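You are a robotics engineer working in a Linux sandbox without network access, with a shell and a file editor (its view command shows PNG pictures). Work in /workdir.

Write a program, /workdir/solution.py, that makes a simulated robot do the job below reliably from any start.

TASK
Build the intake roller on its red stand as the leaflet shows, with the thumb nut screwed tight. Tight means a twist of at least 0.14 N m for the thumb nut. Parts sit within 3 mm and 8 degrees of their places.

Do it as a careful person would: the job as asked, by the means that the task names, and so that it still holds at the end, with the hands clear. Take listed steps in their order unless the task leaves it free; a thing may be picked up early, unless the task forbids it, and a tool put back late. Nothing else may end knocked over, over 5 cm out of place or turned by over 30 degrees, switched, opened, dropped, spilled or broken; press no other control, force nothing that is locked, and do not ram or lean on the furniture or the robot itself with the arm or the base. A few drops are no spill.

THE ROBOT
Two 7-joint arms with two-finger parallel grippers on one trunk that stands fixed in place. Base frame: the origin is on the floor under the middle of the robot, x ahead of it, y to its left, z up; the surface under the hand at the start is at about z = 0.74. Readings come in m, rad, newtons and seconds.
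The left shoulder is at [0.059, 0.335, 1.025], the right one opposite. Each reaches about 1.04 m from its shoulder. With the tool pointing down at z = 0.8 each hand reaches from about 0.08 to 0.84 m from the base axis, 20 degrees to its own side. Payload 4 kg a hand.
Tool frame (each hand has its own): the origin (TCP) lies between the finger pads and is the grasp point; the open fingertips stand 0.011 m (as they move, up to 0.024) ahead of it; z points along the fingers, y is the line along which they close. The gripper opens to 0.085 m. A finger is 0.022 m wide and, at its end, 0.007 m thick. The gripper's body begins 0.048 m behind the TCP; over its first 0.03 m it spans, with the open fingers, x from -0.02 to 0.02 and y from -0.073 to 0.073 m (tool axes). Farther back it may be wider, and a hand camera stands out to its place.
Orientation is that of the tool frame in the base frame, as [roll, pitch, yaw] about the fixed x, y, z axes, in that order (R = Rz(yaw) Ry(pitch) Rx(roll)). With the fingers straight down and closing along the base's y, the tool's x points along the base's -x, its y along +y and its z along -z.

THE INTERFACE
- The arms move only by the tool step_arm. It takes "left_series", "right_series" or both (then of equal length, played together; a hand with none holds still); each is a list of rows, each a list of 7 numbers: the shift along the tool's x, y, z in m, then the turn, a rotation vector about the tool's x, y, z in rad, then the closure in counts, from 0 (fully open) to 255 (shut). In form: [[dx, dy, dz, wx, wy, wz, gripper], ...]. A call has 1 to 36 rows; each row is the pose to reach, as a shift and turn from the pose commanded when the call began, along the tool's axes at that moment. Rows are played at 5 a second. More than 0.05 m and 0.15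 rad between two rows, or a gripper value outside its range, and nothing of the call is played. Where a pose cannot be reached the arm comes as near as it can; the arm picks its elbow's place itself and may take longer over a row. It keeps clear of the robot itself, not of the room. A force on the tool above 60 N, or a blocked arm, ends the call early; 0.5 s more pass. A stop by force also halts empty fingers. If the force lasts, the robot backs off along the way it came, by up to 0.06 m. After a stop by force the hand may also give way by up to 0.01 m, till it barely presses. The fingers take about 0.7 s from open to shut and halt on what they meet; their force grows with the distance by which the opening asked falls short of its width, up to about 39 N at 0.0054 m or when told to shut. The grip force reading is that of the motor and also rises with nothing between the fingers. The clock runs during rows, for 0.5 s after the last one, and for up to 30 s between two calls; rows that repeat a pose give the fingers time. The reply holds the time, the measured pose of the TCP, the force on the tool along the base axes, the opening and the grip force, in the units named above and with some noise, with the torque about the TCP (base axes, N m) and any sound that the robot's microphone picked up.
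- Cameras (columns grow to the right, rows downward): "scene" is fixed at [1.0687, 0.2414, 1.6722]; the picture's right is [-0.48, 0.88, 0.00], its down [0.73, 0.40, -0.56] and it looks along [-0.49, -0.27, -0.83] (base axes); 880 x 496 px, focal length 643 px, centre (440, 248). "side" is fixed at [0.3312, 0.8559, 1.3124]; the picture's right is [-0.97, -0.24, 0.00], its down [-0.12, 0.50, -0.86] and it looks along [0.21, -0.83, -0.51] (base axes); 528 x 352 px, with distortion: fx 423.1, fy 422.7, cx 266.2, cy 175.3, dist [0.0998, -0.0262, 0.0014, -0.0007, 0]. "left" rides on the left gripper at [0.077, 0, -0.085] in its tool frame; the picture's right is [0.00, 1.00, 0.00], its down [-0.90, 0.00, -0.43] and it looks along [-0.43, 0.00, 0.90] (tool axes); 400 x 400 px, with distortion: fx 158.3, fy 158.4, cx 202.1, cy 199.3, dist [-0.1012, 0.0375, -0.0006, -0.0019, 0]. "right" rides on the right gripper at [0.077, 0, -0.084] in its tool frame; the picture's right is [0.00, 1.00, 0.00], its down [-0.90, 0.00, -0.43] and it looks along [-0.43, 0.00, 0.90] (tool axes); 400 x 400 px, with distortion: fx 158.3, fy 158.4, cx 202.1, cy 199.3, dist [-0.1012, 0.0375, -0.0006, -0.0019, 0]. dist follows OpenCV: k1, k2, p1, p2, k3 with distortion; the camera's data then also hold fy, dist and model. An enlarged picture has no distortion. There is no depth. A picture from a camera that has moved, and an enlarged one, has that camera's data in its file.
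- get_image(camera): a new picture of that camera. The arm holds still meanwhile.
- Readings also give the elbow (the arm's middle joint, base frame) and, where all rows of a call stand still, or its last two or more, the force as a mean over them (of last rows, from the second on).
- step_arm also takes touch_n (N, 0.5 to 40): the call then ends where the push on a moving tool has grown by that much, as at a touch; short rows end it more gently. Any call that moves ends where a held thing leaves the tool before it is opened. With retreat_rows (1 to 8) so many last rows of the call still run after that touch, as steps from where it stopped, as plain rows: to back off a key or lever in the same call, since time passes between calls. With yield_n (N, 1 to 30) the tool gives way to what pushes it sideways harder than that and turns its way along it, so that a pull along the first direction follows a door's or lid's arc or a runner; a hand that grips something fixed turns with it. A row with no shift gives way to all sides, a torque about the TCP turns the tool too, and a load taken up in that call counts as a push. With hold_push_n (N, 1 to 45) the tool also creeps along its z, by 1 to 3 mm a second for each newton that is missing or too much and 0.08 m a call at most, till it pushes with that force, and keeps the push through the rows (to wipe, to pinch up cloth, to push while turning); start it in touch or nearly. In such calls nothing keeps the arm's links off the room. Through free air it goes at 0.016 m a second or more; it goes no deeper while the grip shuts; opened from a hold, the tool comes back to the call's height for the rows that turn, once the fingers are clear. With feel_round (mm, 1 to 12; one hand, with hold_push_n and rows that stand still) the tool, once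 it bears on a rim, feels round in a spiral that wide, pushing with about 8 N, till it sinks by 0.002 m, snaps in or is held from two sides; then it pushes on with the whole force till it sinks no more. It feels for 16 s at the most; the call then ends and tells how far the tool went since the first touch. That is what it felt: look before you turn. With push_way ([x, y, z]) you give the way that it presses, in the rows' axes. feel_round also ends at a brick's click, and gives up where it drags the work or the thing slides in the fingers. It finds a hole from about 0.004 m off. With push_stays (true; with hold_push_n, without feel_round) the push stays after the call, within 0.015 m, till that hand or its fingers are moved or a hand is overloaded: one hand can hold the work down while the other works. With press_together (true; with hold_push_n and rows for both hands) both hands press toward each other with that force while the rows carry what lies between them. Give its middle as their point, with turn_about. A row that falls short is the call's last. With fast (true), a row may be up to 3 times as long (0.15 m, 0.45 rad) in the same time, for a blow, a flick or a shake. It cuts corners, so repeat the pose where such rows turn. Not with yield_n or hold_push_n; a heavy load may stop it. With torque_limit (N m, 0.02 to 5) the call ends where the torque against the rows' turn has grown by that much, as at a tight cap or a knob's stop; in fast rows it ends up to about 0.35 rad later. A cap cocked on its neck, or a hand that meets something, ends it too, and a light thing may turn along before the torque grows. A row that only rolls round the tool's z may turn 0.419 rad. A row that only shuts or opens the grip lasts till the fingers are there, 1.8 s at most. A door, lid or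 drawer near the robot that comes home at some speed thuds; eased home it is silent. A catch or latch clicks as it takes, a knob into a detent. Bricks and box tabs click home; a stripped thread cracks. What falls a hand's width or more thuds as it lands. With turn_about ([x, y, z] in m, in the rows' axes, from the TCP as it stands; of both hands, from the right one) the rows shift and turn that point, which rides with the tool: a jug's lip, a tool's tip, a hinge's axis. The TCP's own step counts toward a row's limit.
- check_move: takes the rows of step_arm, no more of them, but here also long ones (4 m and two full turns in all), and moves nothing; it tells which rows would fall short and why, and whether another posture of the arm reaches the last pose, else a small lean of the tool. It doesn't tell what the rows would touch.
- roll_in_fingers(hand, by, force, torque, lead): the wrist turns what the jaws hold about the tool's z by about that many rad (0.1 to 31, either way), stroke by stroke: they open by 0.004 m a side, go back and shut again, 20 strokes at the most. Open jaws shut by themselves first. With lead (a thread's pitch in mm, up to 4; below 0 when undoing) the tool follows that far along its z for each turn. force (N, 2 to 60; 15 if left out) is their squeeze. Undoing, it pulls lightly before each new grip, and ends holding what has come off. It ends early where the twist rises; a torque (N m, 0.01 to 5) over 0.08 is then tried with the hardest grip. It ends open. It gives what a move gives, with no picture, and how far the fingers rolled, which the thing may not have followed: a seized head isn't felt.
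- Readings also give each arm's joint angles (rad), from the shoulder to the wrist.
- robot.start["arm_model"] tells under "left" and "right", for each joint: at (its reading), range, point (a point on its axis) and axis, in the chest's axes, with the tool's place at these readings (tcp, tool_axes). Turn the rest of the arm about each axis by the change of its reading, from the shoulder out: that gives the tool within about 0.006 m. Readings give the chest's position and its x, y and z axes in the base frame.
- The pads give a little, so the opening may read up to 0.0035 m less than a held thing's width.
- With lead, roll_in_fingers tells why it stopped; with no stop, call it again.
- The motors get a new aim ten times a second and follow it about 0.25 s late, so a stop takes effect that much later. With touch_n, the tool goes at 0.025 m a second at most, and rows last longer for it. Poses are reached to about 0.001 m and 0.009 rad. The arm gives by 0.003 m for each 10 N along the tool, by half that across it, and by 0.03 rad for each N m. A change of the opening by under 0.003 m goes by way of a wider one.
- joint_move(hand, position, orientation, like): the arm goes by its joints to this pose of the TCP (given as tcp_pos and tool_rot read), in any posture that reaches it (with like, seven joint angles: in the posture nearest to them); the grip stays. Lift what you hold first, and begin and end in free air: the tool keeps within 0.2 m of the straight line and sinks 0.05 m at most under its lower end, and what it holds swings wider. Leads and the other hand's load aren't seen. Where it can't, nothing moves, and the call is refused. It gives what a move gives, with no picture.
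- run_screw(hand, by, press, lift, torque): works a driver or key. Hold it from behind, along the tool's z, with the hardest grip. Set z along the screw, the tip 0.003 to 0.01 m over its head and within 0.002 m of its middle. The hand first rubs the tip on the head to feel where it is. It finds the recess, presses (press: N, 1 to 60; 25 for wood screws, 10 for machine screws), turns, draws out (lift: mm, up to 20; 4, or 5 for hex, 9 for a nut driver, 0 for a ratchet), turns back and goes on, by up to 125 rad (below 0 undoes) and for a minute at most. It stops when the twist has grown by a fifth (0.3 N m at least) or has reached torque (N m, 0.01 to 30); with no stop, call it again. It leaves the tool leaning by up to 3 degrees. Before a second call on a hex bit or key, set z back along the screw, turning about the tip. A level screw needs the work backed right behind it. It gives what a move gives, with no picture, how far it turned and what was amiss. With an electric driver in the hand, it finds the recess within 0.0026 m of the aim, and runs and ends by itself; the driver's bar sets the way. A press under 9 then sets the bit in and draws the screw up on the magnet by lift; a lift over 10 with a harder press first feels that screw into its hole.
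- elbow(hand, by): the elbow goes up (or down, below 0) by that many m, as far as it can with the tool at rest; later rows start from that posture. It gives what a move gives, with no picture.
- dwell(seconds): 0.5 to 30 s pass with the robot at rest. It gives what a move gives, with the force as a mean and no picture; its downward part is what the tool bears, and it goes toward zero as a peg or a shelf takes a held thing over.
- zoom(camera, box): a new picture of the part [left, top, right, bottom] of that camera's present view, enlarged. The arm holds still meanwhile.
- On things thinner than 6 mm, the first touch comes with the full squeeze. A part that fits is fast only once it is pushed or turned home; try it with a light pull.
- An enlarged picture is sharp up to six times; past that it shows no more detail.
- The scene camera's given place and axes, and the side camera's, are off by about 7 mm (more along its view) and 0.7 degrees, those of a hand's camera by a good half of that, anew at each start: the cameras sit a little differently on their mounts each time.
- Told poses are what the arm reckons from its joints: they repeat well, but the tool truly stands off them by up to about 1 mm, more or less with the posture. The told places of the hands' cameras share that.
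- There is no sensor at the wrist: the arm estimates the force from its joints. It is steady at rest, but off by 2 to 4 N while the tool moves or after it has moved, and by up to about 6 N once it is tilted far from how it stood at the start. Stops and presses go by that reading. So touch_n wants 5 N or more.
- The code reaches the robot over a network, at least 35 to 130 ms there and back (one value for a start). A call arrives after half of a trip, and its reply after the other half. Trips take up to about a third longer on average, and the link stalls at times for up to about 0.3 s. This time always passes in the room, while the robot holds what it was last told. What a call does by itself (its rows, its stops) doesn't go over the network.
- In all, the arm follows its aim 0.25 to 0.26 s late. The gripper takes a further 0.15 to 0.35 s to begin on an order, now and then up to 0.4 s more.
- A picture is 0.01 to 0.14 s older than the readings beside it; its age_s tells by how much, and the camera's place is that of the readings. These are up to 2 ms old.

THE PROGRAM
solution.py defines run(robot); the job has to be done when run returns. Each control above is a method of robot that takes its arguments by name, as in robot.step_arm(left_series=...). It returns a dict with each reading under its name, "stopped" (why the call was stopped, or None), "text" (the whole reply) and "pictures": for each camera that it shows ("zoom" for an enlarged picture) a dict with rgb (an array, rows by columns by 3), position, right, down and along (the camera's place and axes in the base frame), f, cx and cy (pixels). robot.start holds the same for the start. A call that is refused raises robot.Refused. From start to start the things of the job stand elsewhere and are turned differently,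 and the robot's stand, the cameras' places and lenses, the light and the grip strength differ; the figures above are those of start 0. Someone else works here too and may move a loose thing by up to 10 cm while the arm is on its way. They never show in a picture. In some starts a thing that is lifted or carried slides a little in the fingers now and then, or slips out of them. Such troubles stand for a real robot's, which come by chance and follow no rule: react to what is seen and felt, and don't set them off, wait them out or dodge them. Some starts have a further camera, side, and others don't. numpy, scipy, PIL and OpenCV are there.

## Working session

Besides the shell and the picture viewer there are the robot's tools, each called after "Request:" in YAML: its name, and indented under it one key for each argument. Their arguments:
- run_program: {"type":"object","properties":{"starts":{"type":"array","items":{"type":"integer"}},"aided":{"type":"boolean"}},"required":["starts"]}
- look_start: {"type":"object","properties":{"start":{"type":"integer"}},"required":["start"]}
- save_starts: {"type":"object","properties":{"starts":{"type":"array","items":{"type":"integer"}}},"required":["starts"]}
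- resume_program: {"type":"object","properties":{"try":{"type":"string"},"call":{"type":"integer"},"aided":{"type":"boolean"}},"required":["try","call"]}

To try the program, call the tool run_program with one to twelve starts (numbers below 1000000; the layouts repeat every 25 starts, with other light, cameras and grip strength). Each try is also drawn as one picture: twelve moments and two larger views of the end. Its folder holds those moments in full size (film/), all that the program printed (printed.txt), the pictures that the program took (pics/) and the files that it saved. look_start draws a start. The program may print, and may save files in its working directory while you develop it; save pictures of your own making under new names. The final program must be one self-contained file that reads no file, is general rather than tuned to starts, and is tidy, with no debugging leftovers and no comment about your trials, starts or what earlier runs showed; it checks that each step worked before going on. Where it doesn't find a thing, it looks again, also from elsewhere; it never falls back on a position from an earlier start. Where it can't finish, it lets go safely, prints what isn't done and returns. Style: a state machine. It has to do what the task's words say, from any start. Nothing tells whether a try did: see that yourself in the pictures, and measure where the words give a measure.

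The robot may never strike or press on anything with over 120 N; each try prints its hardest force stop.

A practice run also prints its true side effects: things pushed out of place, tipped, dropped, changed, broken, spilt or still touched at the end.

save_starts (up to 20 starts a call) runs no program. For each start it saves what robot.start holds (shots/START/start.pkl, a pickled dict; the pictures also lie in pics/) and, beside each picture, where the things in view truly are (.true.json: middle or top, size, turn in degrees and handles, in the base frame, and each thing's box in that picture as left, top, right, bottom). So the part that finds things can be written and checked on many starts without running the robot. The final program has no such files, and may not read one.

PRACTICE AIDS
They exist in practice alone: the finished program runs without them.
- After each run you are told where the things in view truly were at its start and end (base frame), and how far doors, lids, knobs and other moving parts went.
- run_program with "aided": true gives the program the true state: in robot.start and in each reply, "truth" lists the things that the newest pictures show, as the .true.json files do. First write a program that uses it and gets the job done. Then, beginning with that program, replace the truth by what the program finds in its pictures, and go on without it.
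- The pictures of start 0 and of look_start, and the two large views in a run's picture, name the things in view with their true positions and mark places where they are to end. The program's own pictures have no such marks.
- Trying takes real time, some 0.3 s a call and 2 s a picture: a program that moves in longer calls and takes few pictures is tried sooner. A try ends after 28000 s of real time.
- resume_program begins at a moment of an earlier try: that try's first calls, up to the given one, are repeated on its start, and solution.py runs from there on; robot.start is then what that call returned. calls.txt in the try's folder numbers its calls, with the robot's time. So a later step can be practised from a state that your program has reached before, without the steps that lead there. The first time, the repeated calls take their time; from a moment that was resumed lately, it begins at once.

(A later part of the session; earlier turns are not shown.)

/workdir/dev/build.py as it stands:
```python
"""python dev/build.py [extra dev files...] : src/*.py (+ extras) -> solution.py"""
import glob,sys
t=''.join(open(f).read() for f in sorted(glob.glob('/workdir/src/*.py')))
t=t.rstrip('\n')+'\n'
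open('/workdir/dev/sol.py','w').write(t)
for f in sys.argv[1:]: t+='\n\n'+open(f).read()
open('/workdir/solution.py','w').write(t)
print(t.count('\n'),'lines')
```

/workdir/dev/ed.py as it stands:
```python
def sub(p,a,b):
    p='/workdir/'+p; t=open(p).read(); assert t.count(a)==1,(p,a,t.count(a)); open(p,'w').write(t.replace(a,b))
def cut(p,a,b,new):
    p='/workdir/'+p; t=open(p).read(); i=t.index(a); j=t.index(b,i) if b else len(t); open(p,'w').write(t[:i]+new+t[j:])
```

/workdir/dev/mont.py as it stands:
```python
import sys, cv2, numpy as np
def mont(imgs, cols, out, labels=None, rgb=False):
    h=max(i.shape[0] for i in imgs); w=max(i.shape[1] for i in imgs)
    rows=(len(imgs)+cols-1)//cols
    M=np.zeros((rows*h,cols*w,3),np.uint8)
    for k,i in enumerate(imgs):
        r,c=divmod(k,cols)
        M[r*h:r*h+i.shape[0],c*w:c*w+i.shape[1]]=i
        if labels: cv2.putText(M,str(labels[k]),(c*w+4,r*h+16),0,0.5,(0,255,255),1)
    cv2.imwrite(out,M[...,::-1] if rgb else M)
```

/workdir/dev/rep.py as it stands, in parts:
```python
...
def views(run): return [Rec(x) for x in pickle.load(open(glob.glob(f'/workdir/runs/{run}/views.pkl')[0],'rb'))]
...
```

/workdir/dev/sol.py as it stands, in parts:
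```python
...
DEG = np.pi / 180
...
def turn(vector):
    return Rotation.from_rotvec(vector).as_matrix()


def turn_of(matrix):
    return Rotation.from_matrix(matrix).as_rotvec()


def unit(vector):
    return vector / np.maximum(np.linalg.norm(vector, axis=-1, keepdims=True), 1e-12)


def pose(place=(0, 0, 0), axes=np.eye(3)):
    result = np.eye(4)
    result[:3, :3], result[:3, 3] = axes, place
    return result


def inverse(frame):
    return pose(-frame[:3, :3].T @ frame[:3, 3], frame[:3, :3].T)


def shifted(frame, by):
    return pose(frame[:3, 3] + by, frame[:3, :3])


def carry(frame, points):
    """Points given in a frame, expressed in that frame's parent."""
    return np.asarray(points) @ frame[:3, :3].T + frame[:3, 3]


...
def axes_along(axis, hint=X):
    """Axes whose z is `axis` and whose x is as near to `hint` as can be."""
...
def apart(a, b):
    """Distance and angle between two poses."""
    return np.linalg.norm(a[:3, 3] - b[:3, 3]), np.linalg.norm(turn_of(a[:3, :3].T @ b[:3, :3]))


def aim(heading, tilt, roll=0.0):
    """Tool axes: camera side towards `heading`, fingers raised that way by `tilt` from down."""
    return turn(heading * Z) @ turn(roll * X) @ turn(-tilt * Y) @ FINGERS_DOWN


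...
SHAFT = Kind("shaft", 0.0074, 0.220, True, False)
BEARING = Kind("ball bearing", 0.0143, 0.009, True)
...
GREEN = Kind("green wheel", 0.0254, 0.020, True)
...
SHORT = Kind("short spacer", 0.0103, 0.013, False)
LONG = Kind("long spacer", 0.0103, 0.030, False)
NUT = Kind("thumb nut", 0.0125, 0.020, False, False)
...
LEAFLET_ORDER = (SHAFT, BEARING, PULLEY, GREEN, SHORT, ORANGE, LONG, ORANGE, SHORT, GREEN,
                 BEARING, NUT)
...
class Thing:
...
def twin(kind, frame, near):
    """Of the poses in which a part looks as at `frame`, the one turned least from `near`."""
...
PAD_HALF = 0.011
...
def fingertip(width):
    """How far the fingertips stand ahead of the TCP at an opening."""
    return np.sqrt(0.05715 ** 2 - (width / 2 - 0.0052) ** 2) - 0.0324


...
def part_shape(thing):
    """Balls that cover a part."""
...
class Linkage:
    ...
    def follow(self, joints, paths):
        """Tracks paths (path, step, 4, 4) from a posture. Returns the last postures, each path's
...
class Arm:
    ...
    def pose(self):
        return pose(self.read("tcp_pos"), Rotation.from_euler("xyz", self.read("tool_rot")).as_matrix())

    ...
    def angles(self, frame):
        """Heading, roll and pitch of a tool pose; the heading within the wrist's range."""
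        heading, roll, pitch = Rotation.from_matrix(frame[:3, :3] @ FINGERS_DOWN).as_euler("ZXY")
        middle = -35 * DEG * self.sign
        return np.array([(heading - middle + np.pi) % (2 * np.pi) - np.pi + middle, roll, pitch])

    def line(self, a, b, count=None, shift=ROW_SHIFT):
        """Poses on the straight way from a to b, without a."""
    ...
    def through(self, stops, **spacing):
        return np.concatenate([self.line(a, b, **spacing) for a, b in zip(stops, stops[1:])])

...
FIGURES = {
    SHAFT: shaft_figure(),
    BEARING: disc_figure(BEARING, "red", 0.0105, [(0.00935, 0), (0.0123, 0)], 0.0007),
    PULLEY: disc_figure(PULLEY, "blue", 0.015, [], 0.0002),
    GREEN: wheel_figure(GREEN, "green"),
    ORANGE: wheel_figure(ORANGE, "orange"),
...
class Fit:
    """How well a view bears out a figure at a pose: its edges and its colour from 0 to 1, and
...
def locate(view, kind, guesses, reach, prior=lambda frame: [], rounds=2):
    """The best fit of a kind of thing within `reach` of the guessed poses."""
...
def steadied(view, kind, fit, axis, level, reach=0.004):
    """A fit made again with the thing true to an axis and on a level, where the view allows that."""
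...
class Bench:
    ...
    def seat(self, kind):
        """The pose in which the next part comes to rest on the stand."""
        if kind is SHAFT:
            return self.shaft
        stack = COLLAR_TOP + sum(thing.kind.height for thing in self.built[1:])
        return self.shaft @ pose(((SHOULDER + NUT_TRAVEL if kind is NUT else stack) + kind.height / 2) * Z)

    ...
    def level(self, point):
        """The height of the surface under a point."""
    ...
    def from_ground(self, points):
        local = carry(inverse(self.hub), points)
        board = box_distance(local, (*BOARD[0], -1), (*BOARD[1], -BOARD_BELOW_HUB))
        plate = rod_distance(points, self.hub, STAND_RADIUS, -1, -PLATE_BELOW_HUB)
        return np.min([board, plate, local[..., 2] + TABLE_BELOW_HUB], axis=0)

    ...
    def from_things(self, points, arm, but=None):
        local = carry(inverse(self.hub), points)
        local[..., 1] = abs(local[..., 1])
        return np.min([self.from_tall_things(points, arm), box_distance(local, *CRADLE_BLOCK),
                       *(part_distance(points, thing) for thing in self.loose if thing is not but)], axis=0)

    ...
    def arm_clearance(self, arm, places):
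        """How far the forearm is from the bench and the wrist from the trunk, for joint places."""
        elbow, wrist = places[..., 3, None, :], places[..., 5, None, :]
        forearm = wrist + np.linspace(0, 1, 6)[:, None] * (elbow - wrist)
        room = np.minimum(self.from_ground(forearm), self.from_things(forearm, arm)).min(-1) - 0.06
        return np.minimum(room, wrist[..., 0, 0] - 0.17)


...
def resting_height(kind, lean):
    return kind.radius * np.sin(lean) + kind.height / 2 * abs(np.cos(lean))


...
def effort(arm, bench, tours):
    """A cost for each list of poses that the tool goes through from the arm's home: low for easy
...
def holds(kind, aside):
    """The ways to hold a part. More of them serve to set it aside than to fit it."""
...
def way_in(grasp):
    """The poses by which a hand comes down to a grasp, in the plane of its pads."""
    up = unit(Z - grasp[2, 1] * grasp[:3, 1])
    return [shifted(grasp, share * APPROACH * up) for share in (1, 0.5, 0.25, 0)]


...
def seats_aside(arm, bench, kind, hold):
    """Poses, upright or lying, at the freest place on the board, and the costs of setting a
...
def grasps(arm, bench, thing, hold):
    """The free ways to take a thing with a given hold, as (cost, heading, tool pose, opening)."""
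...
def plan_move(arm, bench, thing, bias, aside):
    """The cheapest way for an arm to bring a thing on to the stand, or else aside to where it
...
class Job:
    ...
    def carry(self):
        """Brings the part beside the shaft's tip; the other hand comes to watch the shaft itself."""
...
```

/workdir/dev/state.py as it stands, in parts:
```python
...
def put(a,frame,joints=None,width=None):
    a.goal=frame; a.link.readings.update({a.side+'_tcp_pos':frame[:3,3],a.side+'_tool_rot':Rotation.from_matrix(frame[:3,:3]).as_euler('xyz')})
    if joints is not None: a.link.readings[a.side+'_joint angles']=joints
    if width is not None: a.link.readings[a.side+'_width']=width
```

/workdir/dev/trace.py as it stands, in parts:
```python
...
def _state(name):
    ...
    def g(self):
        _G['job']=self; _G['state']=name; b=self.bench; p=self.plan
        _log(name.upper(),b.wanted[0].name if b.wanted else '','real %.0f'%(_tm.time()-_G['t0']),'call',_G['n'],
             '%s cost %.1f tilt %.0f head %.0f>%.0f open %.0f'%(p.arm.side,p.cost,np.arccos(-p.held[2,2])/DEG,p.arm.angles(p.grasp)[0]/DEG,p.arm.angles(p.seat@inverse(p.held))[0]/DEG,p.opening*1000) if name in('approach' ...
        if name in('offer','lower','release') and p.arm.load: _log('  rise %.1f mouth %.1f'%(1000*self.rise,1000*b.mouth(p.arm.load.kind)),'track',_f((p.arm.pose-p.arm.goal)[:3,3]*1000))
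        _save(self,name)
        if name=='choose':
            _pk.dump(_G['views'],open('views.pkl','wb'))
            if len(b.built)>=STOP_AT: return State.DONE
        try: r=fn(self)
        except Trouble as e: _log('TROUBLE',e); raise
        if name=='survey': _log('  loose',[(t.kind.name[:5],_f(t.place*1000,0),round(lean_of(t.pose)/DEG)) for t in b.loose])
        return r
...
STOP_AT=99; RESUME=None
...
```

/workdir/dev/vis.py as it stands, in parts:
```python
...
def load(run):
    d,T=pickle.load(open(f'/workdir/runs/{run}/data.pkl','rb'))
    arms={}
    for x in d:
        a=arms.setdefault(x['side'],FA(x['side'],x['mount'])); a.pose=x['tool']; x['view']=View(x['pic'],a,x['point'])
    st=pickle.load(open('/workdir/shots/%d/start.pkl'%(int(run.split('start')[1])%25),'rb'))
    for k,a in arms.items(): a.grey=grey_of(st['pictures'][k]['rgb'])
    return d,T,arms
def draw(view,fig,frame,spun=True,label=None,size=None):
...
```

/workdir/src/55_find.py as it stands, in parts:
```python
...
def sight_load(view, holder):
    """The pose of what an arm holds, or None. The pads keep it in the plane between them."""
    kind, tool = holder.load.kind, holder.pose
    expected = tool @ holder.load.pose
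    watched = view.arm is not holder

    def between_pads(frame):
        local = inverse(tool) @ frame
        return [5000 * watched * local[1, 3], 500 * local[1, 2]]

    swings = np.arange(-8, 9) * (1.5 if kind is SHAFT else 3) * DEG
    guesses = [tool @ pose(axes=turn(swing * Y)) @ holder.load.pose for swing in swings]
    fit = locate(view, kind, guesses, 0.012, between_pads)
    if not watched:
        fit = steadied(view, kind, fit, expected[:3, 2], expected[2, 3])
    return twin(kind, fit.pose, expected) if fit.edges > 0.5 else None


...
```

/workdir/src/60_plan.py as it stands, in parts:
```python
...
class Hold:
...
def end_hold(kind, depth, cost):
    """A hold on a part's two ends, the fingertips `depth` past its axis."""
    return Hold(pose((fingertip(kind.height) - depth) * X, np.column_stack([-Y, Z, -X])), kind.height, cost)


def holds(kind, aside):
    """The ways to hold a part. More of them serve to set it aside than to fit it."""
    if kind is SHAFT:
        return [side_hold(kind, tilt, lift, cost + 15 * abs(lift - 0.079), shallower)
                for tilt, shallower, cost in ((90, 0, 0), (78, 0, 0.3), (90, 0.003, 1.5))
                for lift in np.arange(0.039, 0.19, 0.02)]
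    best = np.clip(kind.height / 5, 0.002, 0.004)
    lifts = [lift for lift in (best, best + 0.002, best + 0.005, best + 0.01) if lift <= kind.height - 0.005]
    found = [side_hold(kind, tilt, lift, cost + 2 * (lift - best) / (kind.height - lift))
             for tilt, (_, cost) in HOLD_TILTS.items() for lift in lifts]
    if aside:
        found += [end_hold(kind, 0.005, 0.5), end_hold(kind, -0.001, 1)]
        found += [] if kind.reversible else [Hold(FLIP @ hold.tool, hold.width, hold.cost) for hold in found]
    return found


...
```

```bash
cd /workdir && cat dev/vis.py | head -60; cat > /tmp/w/s1.py <<'EOF'
import sys; sys.path.insert(0,'/workdir/dev')
from rep import *
V=views('025_start30011'); x=V[98]; v=x['view']; holder=v.arm
kind,tool=holder.load.kind,holder.pose; expected=tool@holder.load.pose
def between_pads(frame):
    local = inverse(tool) @ frame
    return [0, 500 * local[1, 2]]
ims=[]
for drop in (0,0.003,0.006,0.009,0.012):
    t=time.time()
    guesses=[shifted(tool @ pose(axes=turn(s * Y)) @ holder.load.pose,-drop*Z) for s in np.arange(-8,9)*3*DEG]
    fit=locate(v,kind,guesses,0.012,between_pads)
    print(drop,round(fit.edges,2),round(fit.colour,2),round(fit.score,1),(fit.pose-expected)[:3,3]*1000,turn_of(fit.pose[:3,:3]@twin(kind,expected,fit.pose)[:3,:3].T)/DEG,time.time()-t)
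    ims.append(draw(v,FIGURES[kind],fit.pose,size=480,label='%g'%drop))
ims.append(cv2.resize(np.clip(255*(x['pic']['rgb']/255.)**0.6,0,255).astype(np.uint8),(480,480)))
mont(ims,3,'/workdir/dev/m1.png',rgb=True)
EOF
python /tmp/w/s1.py
```

```text
import sys,pickle,glob,numpy as np,cv2,time
sys.path.insert(0,'/workdir/dev')
import sol as M
from sol import *
from mont import mont
np.set_printoptions(precision=4,suppress=True,linewidth=200)
KIND={'ball bearing':BEARING,'toothed pulley':PULLEY,'roller wheel':GREEN,'short spacer':SHORT,'long spacer':LONG,'thumb nut':NUT,'roller shaft':SHAFT}
class FA:
    def __init__(s,side,mount): s.side=side; s.mount=mount; s.mount_error=np.eye(4)
    @property
    def camera(s): return s.mount@s.mount_error
def load(run):
    d,T=pickle.load(open(f'/workdir/runs/{run}/data.pkl','rb'))
    arms={}
    for x in d:
        a=arms.setdefault(x['side'],FA(x['side'],x['mount'])); a.pose=x['tool']; x['view']=View(x['pic'],a,x['point'])
    st=pickle.load(open('/workdir/shots/%d/start.pkl'%(int(run.split('start')[1])%25),'rb'))
    for k,a in arms.items(): a.grey=grey_of(st['pictures'][k]['rgb'])
    return d,T,arms
def draw(view,fig,frame,spun=True,label=None,size=None):
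    im=np.clip(view.rgb,0,255).astype(np.uint8).copy()
    m=Match(view,fig,frame,0.0004,spun)
    px=view.project(carry(frame,m.points))
    for p,q in zip(px,m.quality):
        cv2.circle(im,tuple(np.round(p*16).astype(int)),20,(0,255,255) if q>0.3 else (255,0,255),-1,cv2.LINE_AA,4)
    if size: im=cv2.resize(im,(size,size),interpolation=cv2.INTER_AREA)
    if label: cv2.putText(im,label,(3,14),0,0.45,(255,255,0),1)
    return im
def rectify(view,frame,z,half,n=400):
    g=(np.arange(n)+0.5-n/2)/n*2*half
    P=np.stack([*np.meshgrid(g,-g),np.full((n,n),z)],-1)
    return cv2.remap(view.rgb,view.project(carry(frame,P)).astype(np.float32),None,cv2.INTER_LINEAR)
RUNS=sorted(r.split('/')[-1] for r in glob.glob('/workdir/runs/013_*'))
def loadcal(run,verbose=False):
    d,T,arms=load(run)
    st=[t for t in T if t['name']=='roller stand'][0]['centre']
    H=pose((st[0],st[1],0.779))
    S=[(x['view'],sight_hub(x['view'],H)) for x in d if x['tag']=='hub']
    n=len(S); S=[s for s in S if s[1] is not None]
    hub=calibrate(S,H)
    if verbose: print(run,len(S),n,(hub-H)[:3,3]*1000,np.degrees(hub[1,0]).round(2),[(np.r_[a.mount_error[:3,3],turn_of(a.mount_error[:3,:3])]*1000).round(1) for a in arms.values()])
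    for x in d:
        if x['tag']=='part':
            k=KIND[x['info']['name']]
            if k is GREEN:
                c=x['view'].rgb[100:300,100:300].reshape(-1,3); 
                k=GREEN if (c[:,1]>1.3*c[:,0]).mean()>0.1 else ORANGE
            x['kind']=k
    return d,T,arms,hub
0 0.61 0.54 25.4 [ 0.7392 -4.8907  5.7077] [-24.7584  -0.0363  -0.56  ] 0.46953439712524414
0.003 0.72 0.33 32.8 [0.1298 0.4367 1.1801] [0.1514 0.0411 0.0007] 0.4077131748199463
0.006 0.7 0.31 30.7 [ 0.0608 -5.5114  2.0118] [-24.9051  -0.1402  -1.2768] 0.45394158363342285
0.009 0.7 0.31 30.5 [ 0.0686 -5.5698  2.0055] [-25.155    0.0942  -0.2971] 0.4297666549682617
0.012 0.67 0.31 28.8 [-0.0118 -6.562  -0.9845] [-24.8573   0.4235   1.4132] 0.4746713638305664
```

View /workdir/dev/m1.png

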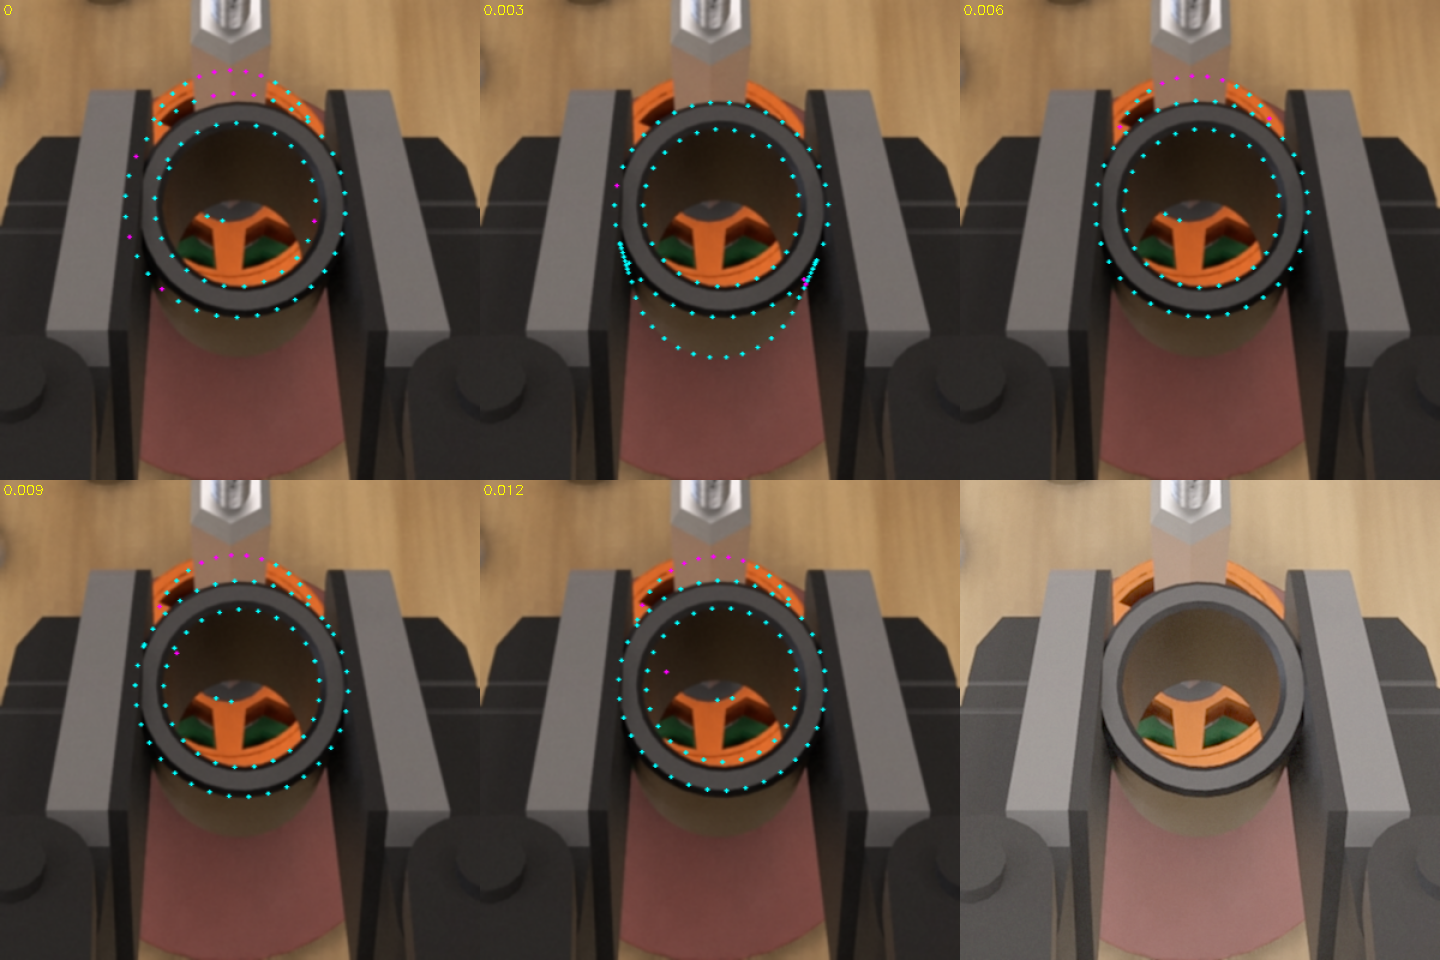

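```bash
cd /workdir && cat > /tmp/w/s2.py <<'EOF'
import sys; sys.path.insert(0,'/workdir/dev')
from rep import *
from multiprocessing import Pool
def variants(view,holder):
    kind,tool=holder.load.kind,holder.pose; expected=tool@holder.load.pose
    def bp(frame):
        local = inverse(tool) @ frame
        return [0, 500 * local[1, 2]]
    def G(sw,drops): return [shifted(tool @ pose(axes=turn(s*DEG * Y)) @ holder.load.pose,-d*Z) for s in sw for d in drops]
    out={}
    out['old']=locate(view,kind,G(np.arange(-8,9)*3,[0]),0.012,bp)
    out['new']=locate(view,kind,G(np.arange(-4,5)*3,[-0.002,0.001,0.004,0.007]),0.012,bp)
    out['near']=locate(view,kind,G(np.arange(-1,2)*3,[-0.002,0,0.002]),0.004,bp)
    return expected,{k:(f.score,f.edges,twin(kind,f.pose,expected)) for k,f in out.items()}
def one(run):
    res=[]
    V=views(run)
    for n,x in enumerate(V):
        if x['state'] in('align','offer') and x['load'] and x['load'][0]!='shaft' and x['fits'] and x['fits'][0][0]==x['load'][0]:
            v=x['view']; res.append((run,n,x['load'][0],*variants(v,v.arm)))
    return res
if __name__=='__main__':
    cv2.setNumThreads(1)
    runs=sorted(r.split('/')[-1] for r in glob.glob('/workdir/runs/02[15]_*')+glob.glob('/workdir/runs/020_*'))
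    with Pool(2) as p: R=sum(p.map(one,runs,1),[])
    pickle.dump(R,open('/tmp/w/s2.pkl','wb')); print(len(R))
EOF
OMP_NUM_THREADS=1 OPENBLAS_NUM_THREADS=1 timeout 570 python /tmp/w/s2.py
```

```text
361
```

```bash
cd /workdir && cat > /tmp/w/s3.py <<'EOF'
import sys; sys.path.insert(0,'/workdir/dev')
from rep import *
R=pickle.load(open('/tmp/w/s2.pkl','rb'))
np.set_printoptions(precision=1,suppress=True)
import collections
loss=collections.defaultdict(list)
for run,n,k,e,o in R:
    best=max(v[0] for v in o.values())
    for name,v in o.items(): loss[name].append(v[0]/best)
    if min(v[0] for v in o.values())<0.88*best:
        print(run[9:],n,k,' | '.join('%s s%.0f %s %.0f'%(name,v[0],(v[2]-e)[:3,3]*1000,apart(v[2],e)[1]/DEG) for name,v in o.items()))
for k,v in loss.items(): print(k,np.percentile(v,[0,1,5,25,50]).round(2).tolist())
for name in ('old','new','near'):
    for kind in sorted({r[2] for r in R}):
        a=[np.degrees(np.arccos(min(1,o[name][2][:3,2]@e[:3,2]))) for _,_,k,e,o in R if k==kind]
        print(name,kind,len(a),np.percentile(a,[50,90,100]).round(1))
EOF
python /tmp/w/s3.py
```

```text
1013 98 long spacer old s39 [-0.   0.2  0.3] 0 | new s33 [ 0.  -0.4  1. ] 1 | near s33 [ 0.4 -0.5  2.7] 0
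2024 110 long spacer old s33 [-0.1 -0.5 -0.9] 2 | new s31 [-0.  -2.5 -7.7] 8 | near s38 [-0.   0.3  1.8] 0
30000 94 long spacer old s40 [0.3 0.1 0.2] 0 | new s33 [ 0.3 -0.3 -0.8] 5 | near s40 [0.3 0.1 0.2] 0
30005 106 long spacer old s27 [0.  1.9 3.5] 3 | new s26 [-0.2  0.4  1.1] 0 | near s30 [ 0.3 -0.  -1.5] 0
30011 98 long spacer old s25 [ 0.7 -4.9  5.7] 25 | new s30 [-0.1 -0.2 -1.4] 2 | near s29 [-0.1 -0.2 -1.7] 2
30013 94 long spacer old s41 [ 0.2 -0.2 -0.2] 0 | new s42 [ 0.2 -0.2 -0.2] 0 | near s34 [ 0.7 -0.2 -0.2] 0
old [0.85, 0.92, 0.97, 1.0, 1.0]
new [0.82, 0.87, 0.95, 0.99, 1.0]
near [0.81, 0.93, 0.98, 1.0, 1.0]
old ball bearing 64 [0.8 1.7 7.7]
old green wheel 68 [0.5 1.  4. ]
old long spacer 36 [ 0.6  2.8 24.8]
old orange wheel 65 [0.7 1.2 3.9]
old short spacer 64 [3.7 4.2 4.7]
old thumb nut 31 [0.3 0.8 1. ]
old toothed pulley 33 [0.5 0.9 2. ]
new ball bearing 64 [0.8 3.4 8. ]
new green wheel 68 [0.5 1.  3.9]
new long spacer 36 [1.3 3.6 7.7]
new orange wheel 65 [0.7 1.1 3.9]
new short spacer 64 [3.6 4.2 4.8]
new thumb nut 31 [0.3 0.9 1. ]
new toothed pulley 33 [0.4 0.8 1.6]
near ball bearing 64 [0.8 1.7 7.8]
near green wheel 68 [0.6 1.  3.9]
near long spacer 36 [0.5 1.8 6.1]
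near orange wheel 65 [0.7 1.2 3.8]
near short spacer 64 [3.7 4.2 4.6]
near thumb nut 31 [0.3 0.8 1. ]
near toothed pulley 33 [0.5 0.8 2.7]
```

```bash
cd /workdir && cat > /tmp/w/e2.py <<'EOF'
import sys; sys.path.insert(0,'/workdir/dev')
from ed import sub
sub('src/55_find.py',"""    swings = np.arange(-8, 9) * (1.5 if kind is SHAFT else 3) * DEG
    guesses = [tool @ pose(axes=turn(swing * Y)) @ holder.load.pose for swing in swings]
    fit = locate(view, kind, guesses, 0.012, between_pads)
    if not watched:
        fit = steadied(view, kind, fit, expected[:3, 2], expected[2, 3])
""","""    def sought(swings, rises, reach):
        guesses = [shifted(tool @ pose(axes=turn(swing * DEG * Y)) @ holder.load.pose, rise * Z)
                   for swing in swings for rise in rises]
        return locate(view, kind, guesses, reach, between_pads)

    if watched:
        fit = sought(np.linspace(-12, 12, 17), [0], 0.012)
    else:
        in_place = sought((-3, 0, 3), (-0.002, 0, 0.002), 0.004)
        slid = sought(np.linspace(-12, 12, 9), (0, -0.005), 0.012)
        fit = slid if slid.score > 1.05 * in_place.score else in_place
        fit = steadied(view, kind, fit, expected[:3, 2], expected[2, 3])
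""")
EOF
python /tmp/w/e2.py; python dev/build.py dev/trace.py; cat > /tmp/w/s4.py <<'EOF'
import sys; sys.path.insert(0,'/workdir/dev')
from rep import *
from multiprocessing import Pool
def one(run):
    res=[]
    V=views(run)
    for n,x in enumerate(V):
        if x['state'] in('align','offer') and x['load'] and x['load'][0]!='shaft' and x['fits'] and x['fits'][0][0]==x['load'][0]:
            v=x['view']; e=v.arm.pose@v.arm.load.pose; k=v.arm.load.kind
            old=[(Fit(v,FIGURES[k],f[1]).score,f[1]) for f in x['fits']]
            o=twin(k,old[1][1] if old[1][0]>0.8*old[0][0] else old[0][1],e)
            res.append((run,n,x['load'][0],e,o,sight_load(v,v.arm)))
    return res
if __name__=='__main__':
    cv2.setNumThreads(1)
    runs=sorted(r.split('/')[-1] for r in glob.glob('/workdir/runs/02[015]_*'))
    with Pool(2) as p: R=sum(p.map(one,runs,1),[])
    np.set_printoptions(precision=1,suppress=True)
    for run,n,k,e,o,s in R:
        if s is None or apart(o,s)[0]>0.0008 or np.arccos(min(1,o[:3,2]@s[:3,2]))>1.5*DEG:
            print(run[9:],n,k,'old',(o-e)[:3,3]*1000,round(apart(o,e)[1]/DEG),'new',None if s is None else ((s-e)[:3,3]*1000,round(apart(s,e)[1]/DEG)))
    print(len(R))
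EOF
OMP_NUM_THREADS=1 OPENBLAS_NUM_THREADS=1 timeout 570 python /tmp/w/s4.py
```

```text
1873 lines
30006 149 green wheel old [ 0.  -0.9 -2.2] 1 new (array([ 0. , -0.1, -0. ]), 0)
30011 98 long spacer old [ 0.7 -4.9  5.7] 25 new (array([0.1, 0.3, 0. ]), 0)
361
```

```bash
cd /workdir && cat > /tmp/w/s5.py <<'EOF'
import sys; sys.path.insert(0,'/workdir/dev')
from state import *
for call in (328,374):
    job=load('025_start30014',call,'choose'); b=job.bench
    for a in job.arms: put(a,a.home,a.home_joints)
    t=[t for t in b.loose if t.kind is LONG][0]
    print(call,t.place,t.pose[:3,2],'hub',b.hub[:3,3],'local',carry(inverse(b.hub),t.place),[(x.kind.name,x.place) for x in b.loose if np.linalg.norm(x.place-t.place)<0.2])
    arm=job.arms[0]
    for aside in (False,True):
        for h in holds(LONG,aside):
            g=grasps(arm,b,t,h)
            if g:
                r=effort(arm,b,[way_in(x[2])[::3] for x in g])
                print(' aside',aside,'tilt %.0f'%np.degrees(np.arccos(-h.tool[2,2])),'cost %.1f'%h.cost,len(g),'best reach',r.min().round(2))
        p=plan_move(arm,b,t,job.bias,aside); print(aside,p and p.cost)
EOF
python /tmp/w/s5.py | cut -c1-220
```

```text
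328 [0.808 0.266 0.75 ] [0.993 0.12  0.   ] hub [ 0.605 -0.03   0.779] local [ 0.203  0.296 -0.029] [('long spacer', array([0.808, 0.266, 0.75 ]))]
 aside False tilt 90 cost 0.7 8 best reach inf
 aside False tilt 90 cost 0.9 8 best reach inf
 aside False tilt 90 cost 1.2 8 best reach inf
 aside False tilt 90 cost 1.9 8 best reach inf
False None
 aside True tilt 90 cost 0.7 8 best reach inf
 aside True tilt 90 cost 0.9 8 best reach inf
 aside True tilt 90 cost 1.2 8 best reach inf
 aside True tilt 90 cost 1.9 8 best reach inf
 aside True tilt 90 cost 0.5 4 best reach inf
 aside True tilt 90 cost 1.0 12 best reach inf
True None
374 [0.809 0.266 0.75 ] [ 0.998  0.057 -0.   ] hub [ 0.605 -0.03   0.779] local [ 0.204  0.296 -0.029] [('long spacer', array([0.809, 0.266, 0.75 ]))]
 aside False tilt 78 cost 0.7 4 best reach 1.18
 aside False tilt 78 cost 0.9 4 best reach 1.15
 aside False tilt 78 cost 1.2 4 best reach 1.1
 aside False tilt 78 cost 1.9 4 best reach 1.02
 aside False tilt 90 cost 0.7 4 best reach inf
 aside False tilt 90 cost 0.9 4 best reach inf
 aside False tilt 90 cost 1.2 4 best reach inf
 aside False tilt 90 cost 1.9 4 best reach inf
False 2.740142843884512
 aside True tilt 78 cost 0.7 4 best reach 1.18
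 aside True tilt 78 cost 0.9 4 best reach 1.15
 aside True tilt 78 cost 1.2 4 best reach 1.1
 aside True tilt 78 cost 1.9 4 best reach 1.02
 aside True tilt 90 cost 0.7 4 best reach inf
 aside True tilt 90 cost 0.9 4 best reach inf
 aside True tilt 90 cost 1.2 4 best reach inf
 aside True tilt 90 cost 1.9 4 best reach inf
 aside True tilt 90 cost 0.5 2 best reach inf
 aside True tilt 90 cost 1.0 15 best reach inf
True 4.533910098235998
```

```bash
cd /workdir && cat > /tmp/w/c1.py <<'EOF'
import sys; sys.path.insert(0,'/workdir/dev')
from state import *
from multiprocessing import Pool
import collections,time
def one(seed):
    rng=np.random.default_rng(seed)
    job=load('025_start30014',328,'choose'); b=job.bench
    for a in job.arms: put(a,a.home,a.home_joints)
    kind,lean=CASES[seed%len(CASES)]
    n=LEAFLET_ORDER.index(kind); b.built=[]
    for k in LEAFLET_ORDER[:n]: b.built.append(Thing(k,b.seat(k)))
    while True:
        p=np.array([rng.uniform(0.35,0.92),b.hub[1,3]+rng.uniform(-0.55,0.55),0.])
        axes=turn(rng.uniform(0,7)*Z)@turn(lean*DEG*Y)
        p[2]=b.level(p)+resting_height(kind,lean*DEG)
        t=Thing(kind,pose(p,axes)); b.loose=[]
        pts=part_shape(t)[:,:3]
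        if b.from_ground(pts).min()>-0.0005 and b.from_things(pts,job.arms[0]).min()>0.001: break
    b.loose=[t]; t0=time.time()
    for aside in (False,True):
        plans=[x for x in (plan_move(a,b,t,job.bias,aside) for a in job.arms) if x]
        if plans: break
    return kind.name,lean,p,axes[:,2],carry(inverse(b.hub),p),(min(x.cost for x in plans),aside) if plans else None,time.time()-t0
CASES=[(LONG,90),(SHORT,90),(NUT,90),(LONG,90),(SHORT,90),(BEARING,0),(GREEN,90),(SHORT,0)]
if __name__=='__main__':
    with Pool(2) as p: R=p.map(one,range(int(sys.argv[1])),4)
    c=collections.defaultdict(list)
    for k,lean,p,ax,loc,r,t in R:
        c[k,lean].append(0 if r is None else 2 if r[1] else 1)
        if r is None: print(k,lean,p[:2],'axis',ax[:2].round(2),'local',loc[:2],'r %.2f'%np.hypot(p[0]-0.059,abs(p[1])-0.335))
    for k,v in c.items(): print(k,np.bincount(v,minlength=3))
    print('time',np.mean([r[-1] for r in R]))
EOF
OMP_NUM_THREADS=1 OPENBLAS_NUM_THREADS=1 timeout 570 python /tmp/w/c1.py 320 | sort
```

```text
('ball bearing', 0) [ 0 38  2]
('green wheel', 90) [ 0 40  0]
('long spacer', 90) [ 6 64 10]
('short spacer', 0) [ 0 39  1]
('short spacer', 90) [ 9 65  6]
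('thumb nut', 90) [ 4 31  5]
long spacer 90 [ 0.868 -0.417] axis [0.97 0.24] local [ 0.263 -0.387] r 0.81
long spacer 90 [0.657 0.016] axis [ 0.72 -0.69] local [0.052 0.046] r 0.68
long spacer 90 [0.873 0.454] axis [0.9  0.43] local [0.268 0.484] r 0.82
long spacer 90 [0.874 0.223] axis [-0.78  0.63] local [0.269 0.253] r 0.82
long spacer 90 [0.877 0.298] axis [0.98 0.21] local [0.272 0.328] r 0.82
long spacer 90 [0.919 0.221] axis [ 0.62 -0.78] local [0.313 0.251] r 0.87
short spacer 90 [ 0.734 -0.105] axis [-0.88 -0.47] local [ 0.129 -0.074] r 0.71
short spacer 90 [ 0.839 -0.278] axis [-0.99  0.15] local [ 0.234 -0.248] r 0.78
short spacer 90 [ 0.846 -0.265] axis [-0.47 -0.88] local [ 0.241 -0.235] r 0.79
short spacer 90 [ 0.858 -0.381] axis [ 1.   -0.01] local [ 0.252 -0.351] r 0.80
short spacer 90 [ 0.878 -0.457] axis [1.   0.09] local [ 0.273 -0.427] r 0.83
short spacer 90 [ 0.918 -0.52 ] axis [0.9  0.44] local [ 0.313 -0.491] r 0.88
short spacer 90 [0.798 0.284] axis [0.88 0.48] local [0.192 0.314] r 0.74
short spacer 90 [0.839 0.217] axis [ 0.39 -0.92] local [0.234 0.247] r 0.79
short spacer 90 [0.891 0.501] axis [0.96 0.27] local [0.286 0.531] r 0.85
thumb nut 90 [ 0.895 -0.352] axis [ 0.89 -0.47] local [ 0.29  -0.322] r 0.84
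thumb nut 90 [ 0.906 -0.329] axis [-1.   -0.09] local [ 0.301 -0.299] r 0.85
thumb nut 90 [0.876 0.204] axis [ 0.52 -0.85] local [0.271 0.234] r 0.83
thumb nut 90 [0.888 0.356] axis [0.87 0.48] local [0.283 0.386] r 0.83
time 2.2766430377960205
```

```bash
cd /workdir && cat > /tmp/w/e3.py <<'EOF'
import sys; sys.path.insert(0,'/workdir/dev')
from ed import sub
sub('src/60_plan.py','''def holds(kind, aside):''','''def slant_hold(kind, tilt, cost):
    """A hold on a lying part's round, with only a corner of the pads past its axis."""
    axes, corner = aim(0, tilt * DEG), np.array([0.007, 0, kind.height / 4])
    return Hold(pose(corner - axes @ [PAD_HALF, 0, fingertip(kind.width)], axes), kind.width, cost)


def holds(kind, aside):''')
sub('src/60_plan.py','''        found += [end_hold(kind, 0.005, 0.5), end_hold(kind, -0.001, 1)]
''','''        found += [end_hold(kind, 0.005, 0.5), end_hold(kind, -0.001, 1)]
        found += [slant_hold(kind, tilt, 1) for tilt in (75, 60, 45)]
''')
EOF
python /tmp/w/e3.py; python dev/build.py dev/trace.py; OMP_NUM_THREADS=1 OPENBLAS_NUM_THREADS=1 timeout 570 python /tmp/w/c1.py 320 | sort
```

```text
1880 lines
('ball bearing', 0) [ 0 38  2]
('green wheel', 90) [ 0 40  0]
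('long spacer', 90) [ 3 64 13]
('short spacer', 0) [ 0 39  1]
('short spacer', 90) [ 6 65  9]
('thumb nut', 90) [ 1 31  8]
long spacer 90 [ 0.868 -0.417] axis [0.97 0.24] local [ 0.263 -0.387] r 0.81
long spacer 90 [0.657 0.016] axis [ 0.72 -0.69] local [0.052 0.046] r 0.68
long spacer 90 [0.919 0.221] axis [ 0.62 -0.78] local [0.313 0.251] r 0.87
short spacer 90 [ 0.734 -0.105] axis [-0.88 -0.47] local [ 0.129 -0.074] r 0.71
short spacer 90 [ 0.839 -0.278] axis [-0.99  0.15] local [ 0.234 -0.248] r 0.78
short spacer 90 [ 0.846 -0.265] axis [-0.47 -0.88] local [ 0.241 -0.235] r 0.79
short spacer 90 [ 0.878 -0.457] axis [1.   0.09] local [ 0.273 -0.427] r 0.83
short spacer 90 [ 0.918 -0.52 ] axis [0.9  0.44] local [ 0.313 -0.491] r 0.88
short spacer 90 [0.839 0.217] axis [ 0.39 -0.92] local [0.234 0.247] r 0.79
thumb nut 90 [0.876 0.204] axis [ 0.52 -0.85] local [0.271 0.234] r 0.83
time 2.3654565386474133
```

```bash
cd /workdir && cat > /tmp/w/s6.py <<'EOF'
import sys; sys.path.insert(0,'/workdir/dev')
from state import *
job=load('025_start30014',328,'choose'); b=job.bench
for a in job.arms: put(a,a.home,a.home_joints)
for kind,p,ax in ((LONG,(0.868,-0.417),(0.97,0.24)),(SHORT,(0.839,-0.278),(-0.99,0.15)),(SHORT,(0.878,-0.457),(1,0.09))):
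    p=np.array([*p,0.]); p[2]=b.level(p)+kind.radius
    t=Thing(kind,pose(p,axes_along(unit(np.array([*ax,0.])),Z))); b.loose=[t]; arm=job.arms[1]
    print(kind.name,p)
    for h in holds(kind,True):
        g=grasps(arm,b,t,h)
        if g:
            tours=[way_in(x[2])[::3] for x in g]
            r=effort(arm,b,tours)
            paths = [np.concatenate([arm.line(arm.home, stops[0], 14), arm.through([stops[0], *stops], count=3)[2:]]) for stops in tours]
            joints, slack, places = arm.linkage.follow(arm.home_joints, np.array(paths))
            room = b.arm_clearance(arm, places[:, 13:]).min(1)
            print('  tilt %.0f'%np.degrees(np.arccos(-h.tool[2,2])),'cost %.1f'%h.cost,len(g),'reach',r.min().round(2),'slack',slack.max().round(2),'room',room[slack.argmax()].round(3),'aside',seats_aside(arm,b,kind,h)[1].min(initial=99).round(1), 'heads',sorted({round(arm.angles(x[2])[0]/DEG) for x in g}), joints[slack.argmax()].round(2))
print(arm.linkage.limits.T)
EOF
python /tmp/w/s6.py | cut -c1-220
```

```text
long spacer [ 0.868 -0.417  0.75 ]
  tilt 78 cost 0.7 4 reach inf slack -1.0 room 0.043 aside 2.0 heads [14, 194] [-0.03  1.76 -0.23  0.03  0.35  2.04  0.74]
  tilt 78 cost 0.9 4 reach inf slack -1.0 room 0.042 aside 2.0 heads [14, 194] [-0.03  1.77 -0.23  0.03  0.35  2.04  0.74]
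  tilt 78 cost 1.2 4 reach inf slack -1.0 room -0.019 aside 2.0 heads [14, 194] [-0.01  1.89 -0.23  0.03  0.37  2.04  0.8 ]
  tilt 78 cost 1.9 4 reach inf slack -1.0 room -0.025 aside 2.0 heads [14, 194] [-0.01  1.89 -0.23  0.03  0.36  2.04  0.81]
  tilt 90 cost 0.7 4 reach inf slack -1.0 room 0.087 aside 1.9 heads [14, 194] [-0.08  1.56 -0.29  0.03  0.29  1.97  0.57]
  tilt 90 cost 0.9 4 reach inf slack -1.0 room 0.081 aside 1.9 heads [14, 194] [-0.08  1.58 -0.29  0.03  0.29  2.01  0.59]
  tilt 90 cost 1.2 4 reach inf slack -1.0 room 0.073 aside 1.9 heads [14, 194] [-0.07  1.6  -0.28  0.03  0.29  2.04  0.61]
  tilt 90 cost 1.9 4 reach inf slack -1.0 room 0.07 aside 1.9 heads [14, 194] [-0.06  1.62 -0.28  0.03  0.3   2.04  0.62]
  tilt 90 cost 0.5 12 reach inf slack -1.0 room 0.031 aside 2.0 heads [-76, 104] [ 0.09  1.75 -0.4   0.03  0.74  2.04  2.32]
  tilt 90 cost 1.0 22 reach inf slack -1.0 room 0.014 aside 2.0 heads [-76, 104] [ 0.11  1.83 -0.35  0.03  0.74  2.04  2.5 ]
  tilt 75 cost 1.0 4 reach inf slack -1.0 room -0.031 aside 2.0 heads [14, 194] [-0.01  1.9  -0.21  0.03  0.38  2.04  0.83]
  tilt 60 cost 1.0 4 reach inf slack -1.0 room -0.197 aside 0.3 heads [14, 194] [-0.02  2.17 -0.1   0.03  0.48  2.04  1.2 ]
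short spacer [ 0.839 -0.278  0.75 ]
  tilt 90 cost 0.5 4 reach inf slack -1.0 room 0.056 aside 2.0 heads [-99, 81] [-0.03  1.64 -0.04  0.03 -0.2   2.04 -1.6 ]
  tilt 90 cost 1.0 12 reach inf slack -1.0 room 0.083 aside 2.0 heads [-99, 81] [-0.08  1.7  -0.23  0.03 -0.27  2.04 -1.58]
short spacer [ 0.878 -0.457  0.75 ]
  tilt 78 cost 0.7 4 reach inf slack -1.0 room 0.033 aside 2.0 heads [5, 185] [-0.07  1.81 -0.22  0.03  0.32  2.04  0.68]
  tilt 78 cost 1.2 4 reach inf slack -1.0 room 0.03 aside 2.0 heads [5, 185] [-0.07  1.82 -0.22  0.03  0.32  2.04  0.68]
  tilt 78 cost 2.6 4 reach inf slack -1.0 room -0.046 aside 2.0 heads [5, 185] [-0.06  1.92 -0.21  0.03  0.32  2.04  0.71]
  tilt 90 cost 0.7 4 reach inf slack -1.0 room 0.154 aside 1.9 heads [5, 185] [-0.17  1.41 -0.31  0.03  0.27  1.7   0.48]
  tilt 90 cost 1.2 4 reach inf slack -1.0 room 0.147 aside 1.9 heads [5, 185] [-0.16  1.43 -0.3   0.03  0.26  1.72  0.48]
  tilt 90 cost 2.6 4 reach inf slack -1.0 room 0.139 aside 1.9 heads [5, 185] [-0.16  1.45 -0.3   0.03  0.26  1.75  0.49]
  tilt 90 cost 0.5 12 reach inf slack -1.0 room 0.013 aside 2.0 heads [-85, 95] [ 0.05  1.82 -0.36  0.03  0.71  2.04  2.33]
  tilt 90 cost 1.0 24 reach inf slack -1.0 room 0.002 aside 2.0 heads [-85, 95] [ 0.11  1.85 -0.22  0.03  0.86  2.04  2.33]
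  tilt 75 cost 1.0 4 reach inf slack -1.0 room -0.043 aside 2.0 heads [5, 185] [-0.07  1.92 -0.2   0.03  0.33  2.04  0.71]
  tilt 60 cost 1.0 4 reach inf slack 0.01 room 0.168 aside 2.0 heads [5, 185] [-0.48  1.36 -0.95  0.82  1.03  0.78  3.02]
[[-3.054 -2.199 -3.054  0.035 -3.054 -2.042 -3.054]
 [ 3.054  2.199  3.054  2.531  3.054  2.042  3.054]]
```

```bash
cd /workdir && cat > /tmp/w/e4.py <<'EOF'
import sys; sys.path.insert(0,'/workdir/dev')
from ed import sub
sub('src/60_plan.py','''def slant_hold(kind, tilt, cost):
    """A hold on a lying part's round, with only a corner of the pads past its axis."""
    axes, corner = aim(0, tilt * DEG), np.array([0.007, 0, kind.height / 4])
    return Hold(pose(corner - axes @ [PAD_HALF, 0, fingertip(kind.width)], axes), kind.width, cost)
''','''def slant_hold(kind, slant, cost):
    """A hold on a lying part's round, with only a corner of the pads past its axis."""
    axes, side = aim(0, (90 + slant) * DEG), -np.sign(slant)
    corner = np.array([0.007, 0, side * kind.height / 4])
    return Hold(pose(corner - axes @ [side * PAD_HALF, 0, fingertip(kind.width)], axes), kind.width, cost)
''')
sub('src/60_plan.py','''        found += [slant_hold(kind, tilt, 1) for tilt in (75, 60, 45)]
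''','''        found += [slant_hold(kind, slant, 1) for slant in (-30, -15, 15, 30, 45)]
''')
EOF
python /tmp/w/e4.py; python dev/build.py dev/trace.py; OMP_NUM_THREADS=1 OPENBLAS_NUM_THREADS=1 timeout 570 python /tmp/w/c1.py 320 | sort
```

```text
1881 lines
('ball bearing', 0) [ 0 38  2]
('green wheel', 90) [ 0 40  0]
('long spacer', 90) [ 1 64 15]
('short spacer', 0) [ 0 39  1]
('short spacer', 90) [ 3 65 12]
('thumb nut', 90) [ 1 31  8]
long spacer 90 [0.657 0.016] axis [ 0.72 -0.69] local [0.052 0.046] r 0.68
short spacer 90 [ 0.734 -0.105] axis [-0.88 -0.47] local [ 0.129 -0.074] r 0.71
short spacer 90 [ 0.839 -0.278] axis [-0.99  0.15] local [ 0.234 -0.248] r 0.78
short spacer 90 [ 0.846 -0.265] axis [-0.47 -0.88] local [ 0.241 -0.235] r 0.79
thumb nut 90 [0.876 0.204] axis [ 0.52 -0.85] local [0.271 0.234] r 0.83
time 2.5559331752359866
```

```bash
cd /workdir && cat dev/tight.py; cat > dev/res.py <<'EOF'
RESUME=('025_start30014',328,'choose'); STOP_AT=7
EOF
python dev/build.py dev/trace.py dev/res.py; sed -n 325,331p runs/025_start30014/calls.txt | cut -c1-160
```

```text
RESUME=('021_start2019',395)
_roll0=Job.roll
def _roll(self,arm,most,twist):
    r=_roll0(self,arm,most,twist)
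    def t(by,tq):
        rep=self.link.call('roll_in_fingers',hand=arm.side,by=by,force=15,torque=tq,lead=PITCH_MM*np.sign(by)); arm.goal=arm.pose
        print('by',by,'torque',tq,'->',rep['stopped'],[l for l in rep['text'].split('\n') if l.startswith(('fingers','strokes','heard'))])
    for tq in (0.14,0.17,0.2): t(1.5,tq)
    for tq in (0.1,0.14): t(-1.5,tq)
    for tq in (0.2,0.25,0.3,0.4,0.5,0.7,1.0): t(3,tq)
    return r
Job.roll=_roll
1884 lines
325 507.4 s step_arm
326 508.7 s step_arm
327 509.8 s dwell
328 509.8 s zoom
329 514.1 s step_arm
330 521.1 s dwell
331 522.7 s step_arm
```

Request:
resume_program:
  try: "025_start30014"
  call: 328

```text
start 30014: the program ran to its end; ended at 582 s after 41 calls; force stops 0; side effects: none; picture: runs/026_start30014/film.png
truly, at the start (base frame, m): roller shaft middle [0.74, -0.03, 0.767], turned 0.0 degrees; ball bearing middle [0.503, -0.072, 0.753], turned -27.0 degrees; toothed pulley middle [0.484, -0.436, 0.749], turned 58.0 degrees; roller wheel middle [0.497, 0.02, 0.759], turned -137.0 degrees; short spacer middle [0.747, -0.233, 0.755], turned 177.0 degrees; roller wheel middle [0.6, -0.435, 0.75], turned -32.0 degrees; long spacer middle [0.808, 0.266, 0.751], turned 97.0 degrees; roller wheel middle [0.643, 0.302, 0.759], turned -65.0 degrees; short spacer middle [0.686, 0.067, 0.755], turned -157.0 degrees; roller wheel middle [0.737, -0.41, 0.75], turned -67.0 degrees; ball bearing middle [0.74, -0.289, 0.753], turned -141.0 degrees; thumb nut middle [0.595, -0.347, 0.759], turned 66.0 degrees; roller stand middle [0.605, -0.03, 0.764], turned -90.0 degrees; roller board middle [0.635, -0.03, 0.753], turned -90.0 degrees; leaflet middle [0.895, -0.03, 0.873], turned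 -90.0 degrees
truly, at the end (base frame, m): roller shaft middle [0.605, -0.03, 0.867], turned -30.0 degrees; ball bearing middle [0.605, -0.03, 0.794], turned -32.0 degrees; toothed pulley middle [0.605, -0.03, 0.807], turned 89.0 degrees; roller wheel middle [0.497, 0.02, 0.759], turned -137.0 degrees; short spacer middle [0.605, -0.03, 0.843], turned -153.0 degrees; roller wheel middle [0.6, -0.435, 0.75], turned -32.0 degrees; long spacer middle [0.605, -0.03, 0.884], turned -164.0 degrees; roller wheel middle [0.605, -0.03, 0.859], turned -90.0 degrees; short spacer middle [0.686, 0.067, 0.755], turned -157.0 degrees; roller wheel middle [0.605, -0.03, 0.826], turned -30.0 degrees; ball bearing middle [0.74, -0.289, 0.753], turned -141.0 degrees; thumb nut middle [0.595, -0.347, 0.759], turned 66.0 degrees; roller stand middle [0.605, -0.03, 0.764], turned -90.0 degrees; roller board middle [0.635, -0.03, 0.753], turned -90.0 degrees; leaflet middle [0.895, -0.03, 0.873], turned -90.0 degrees
```

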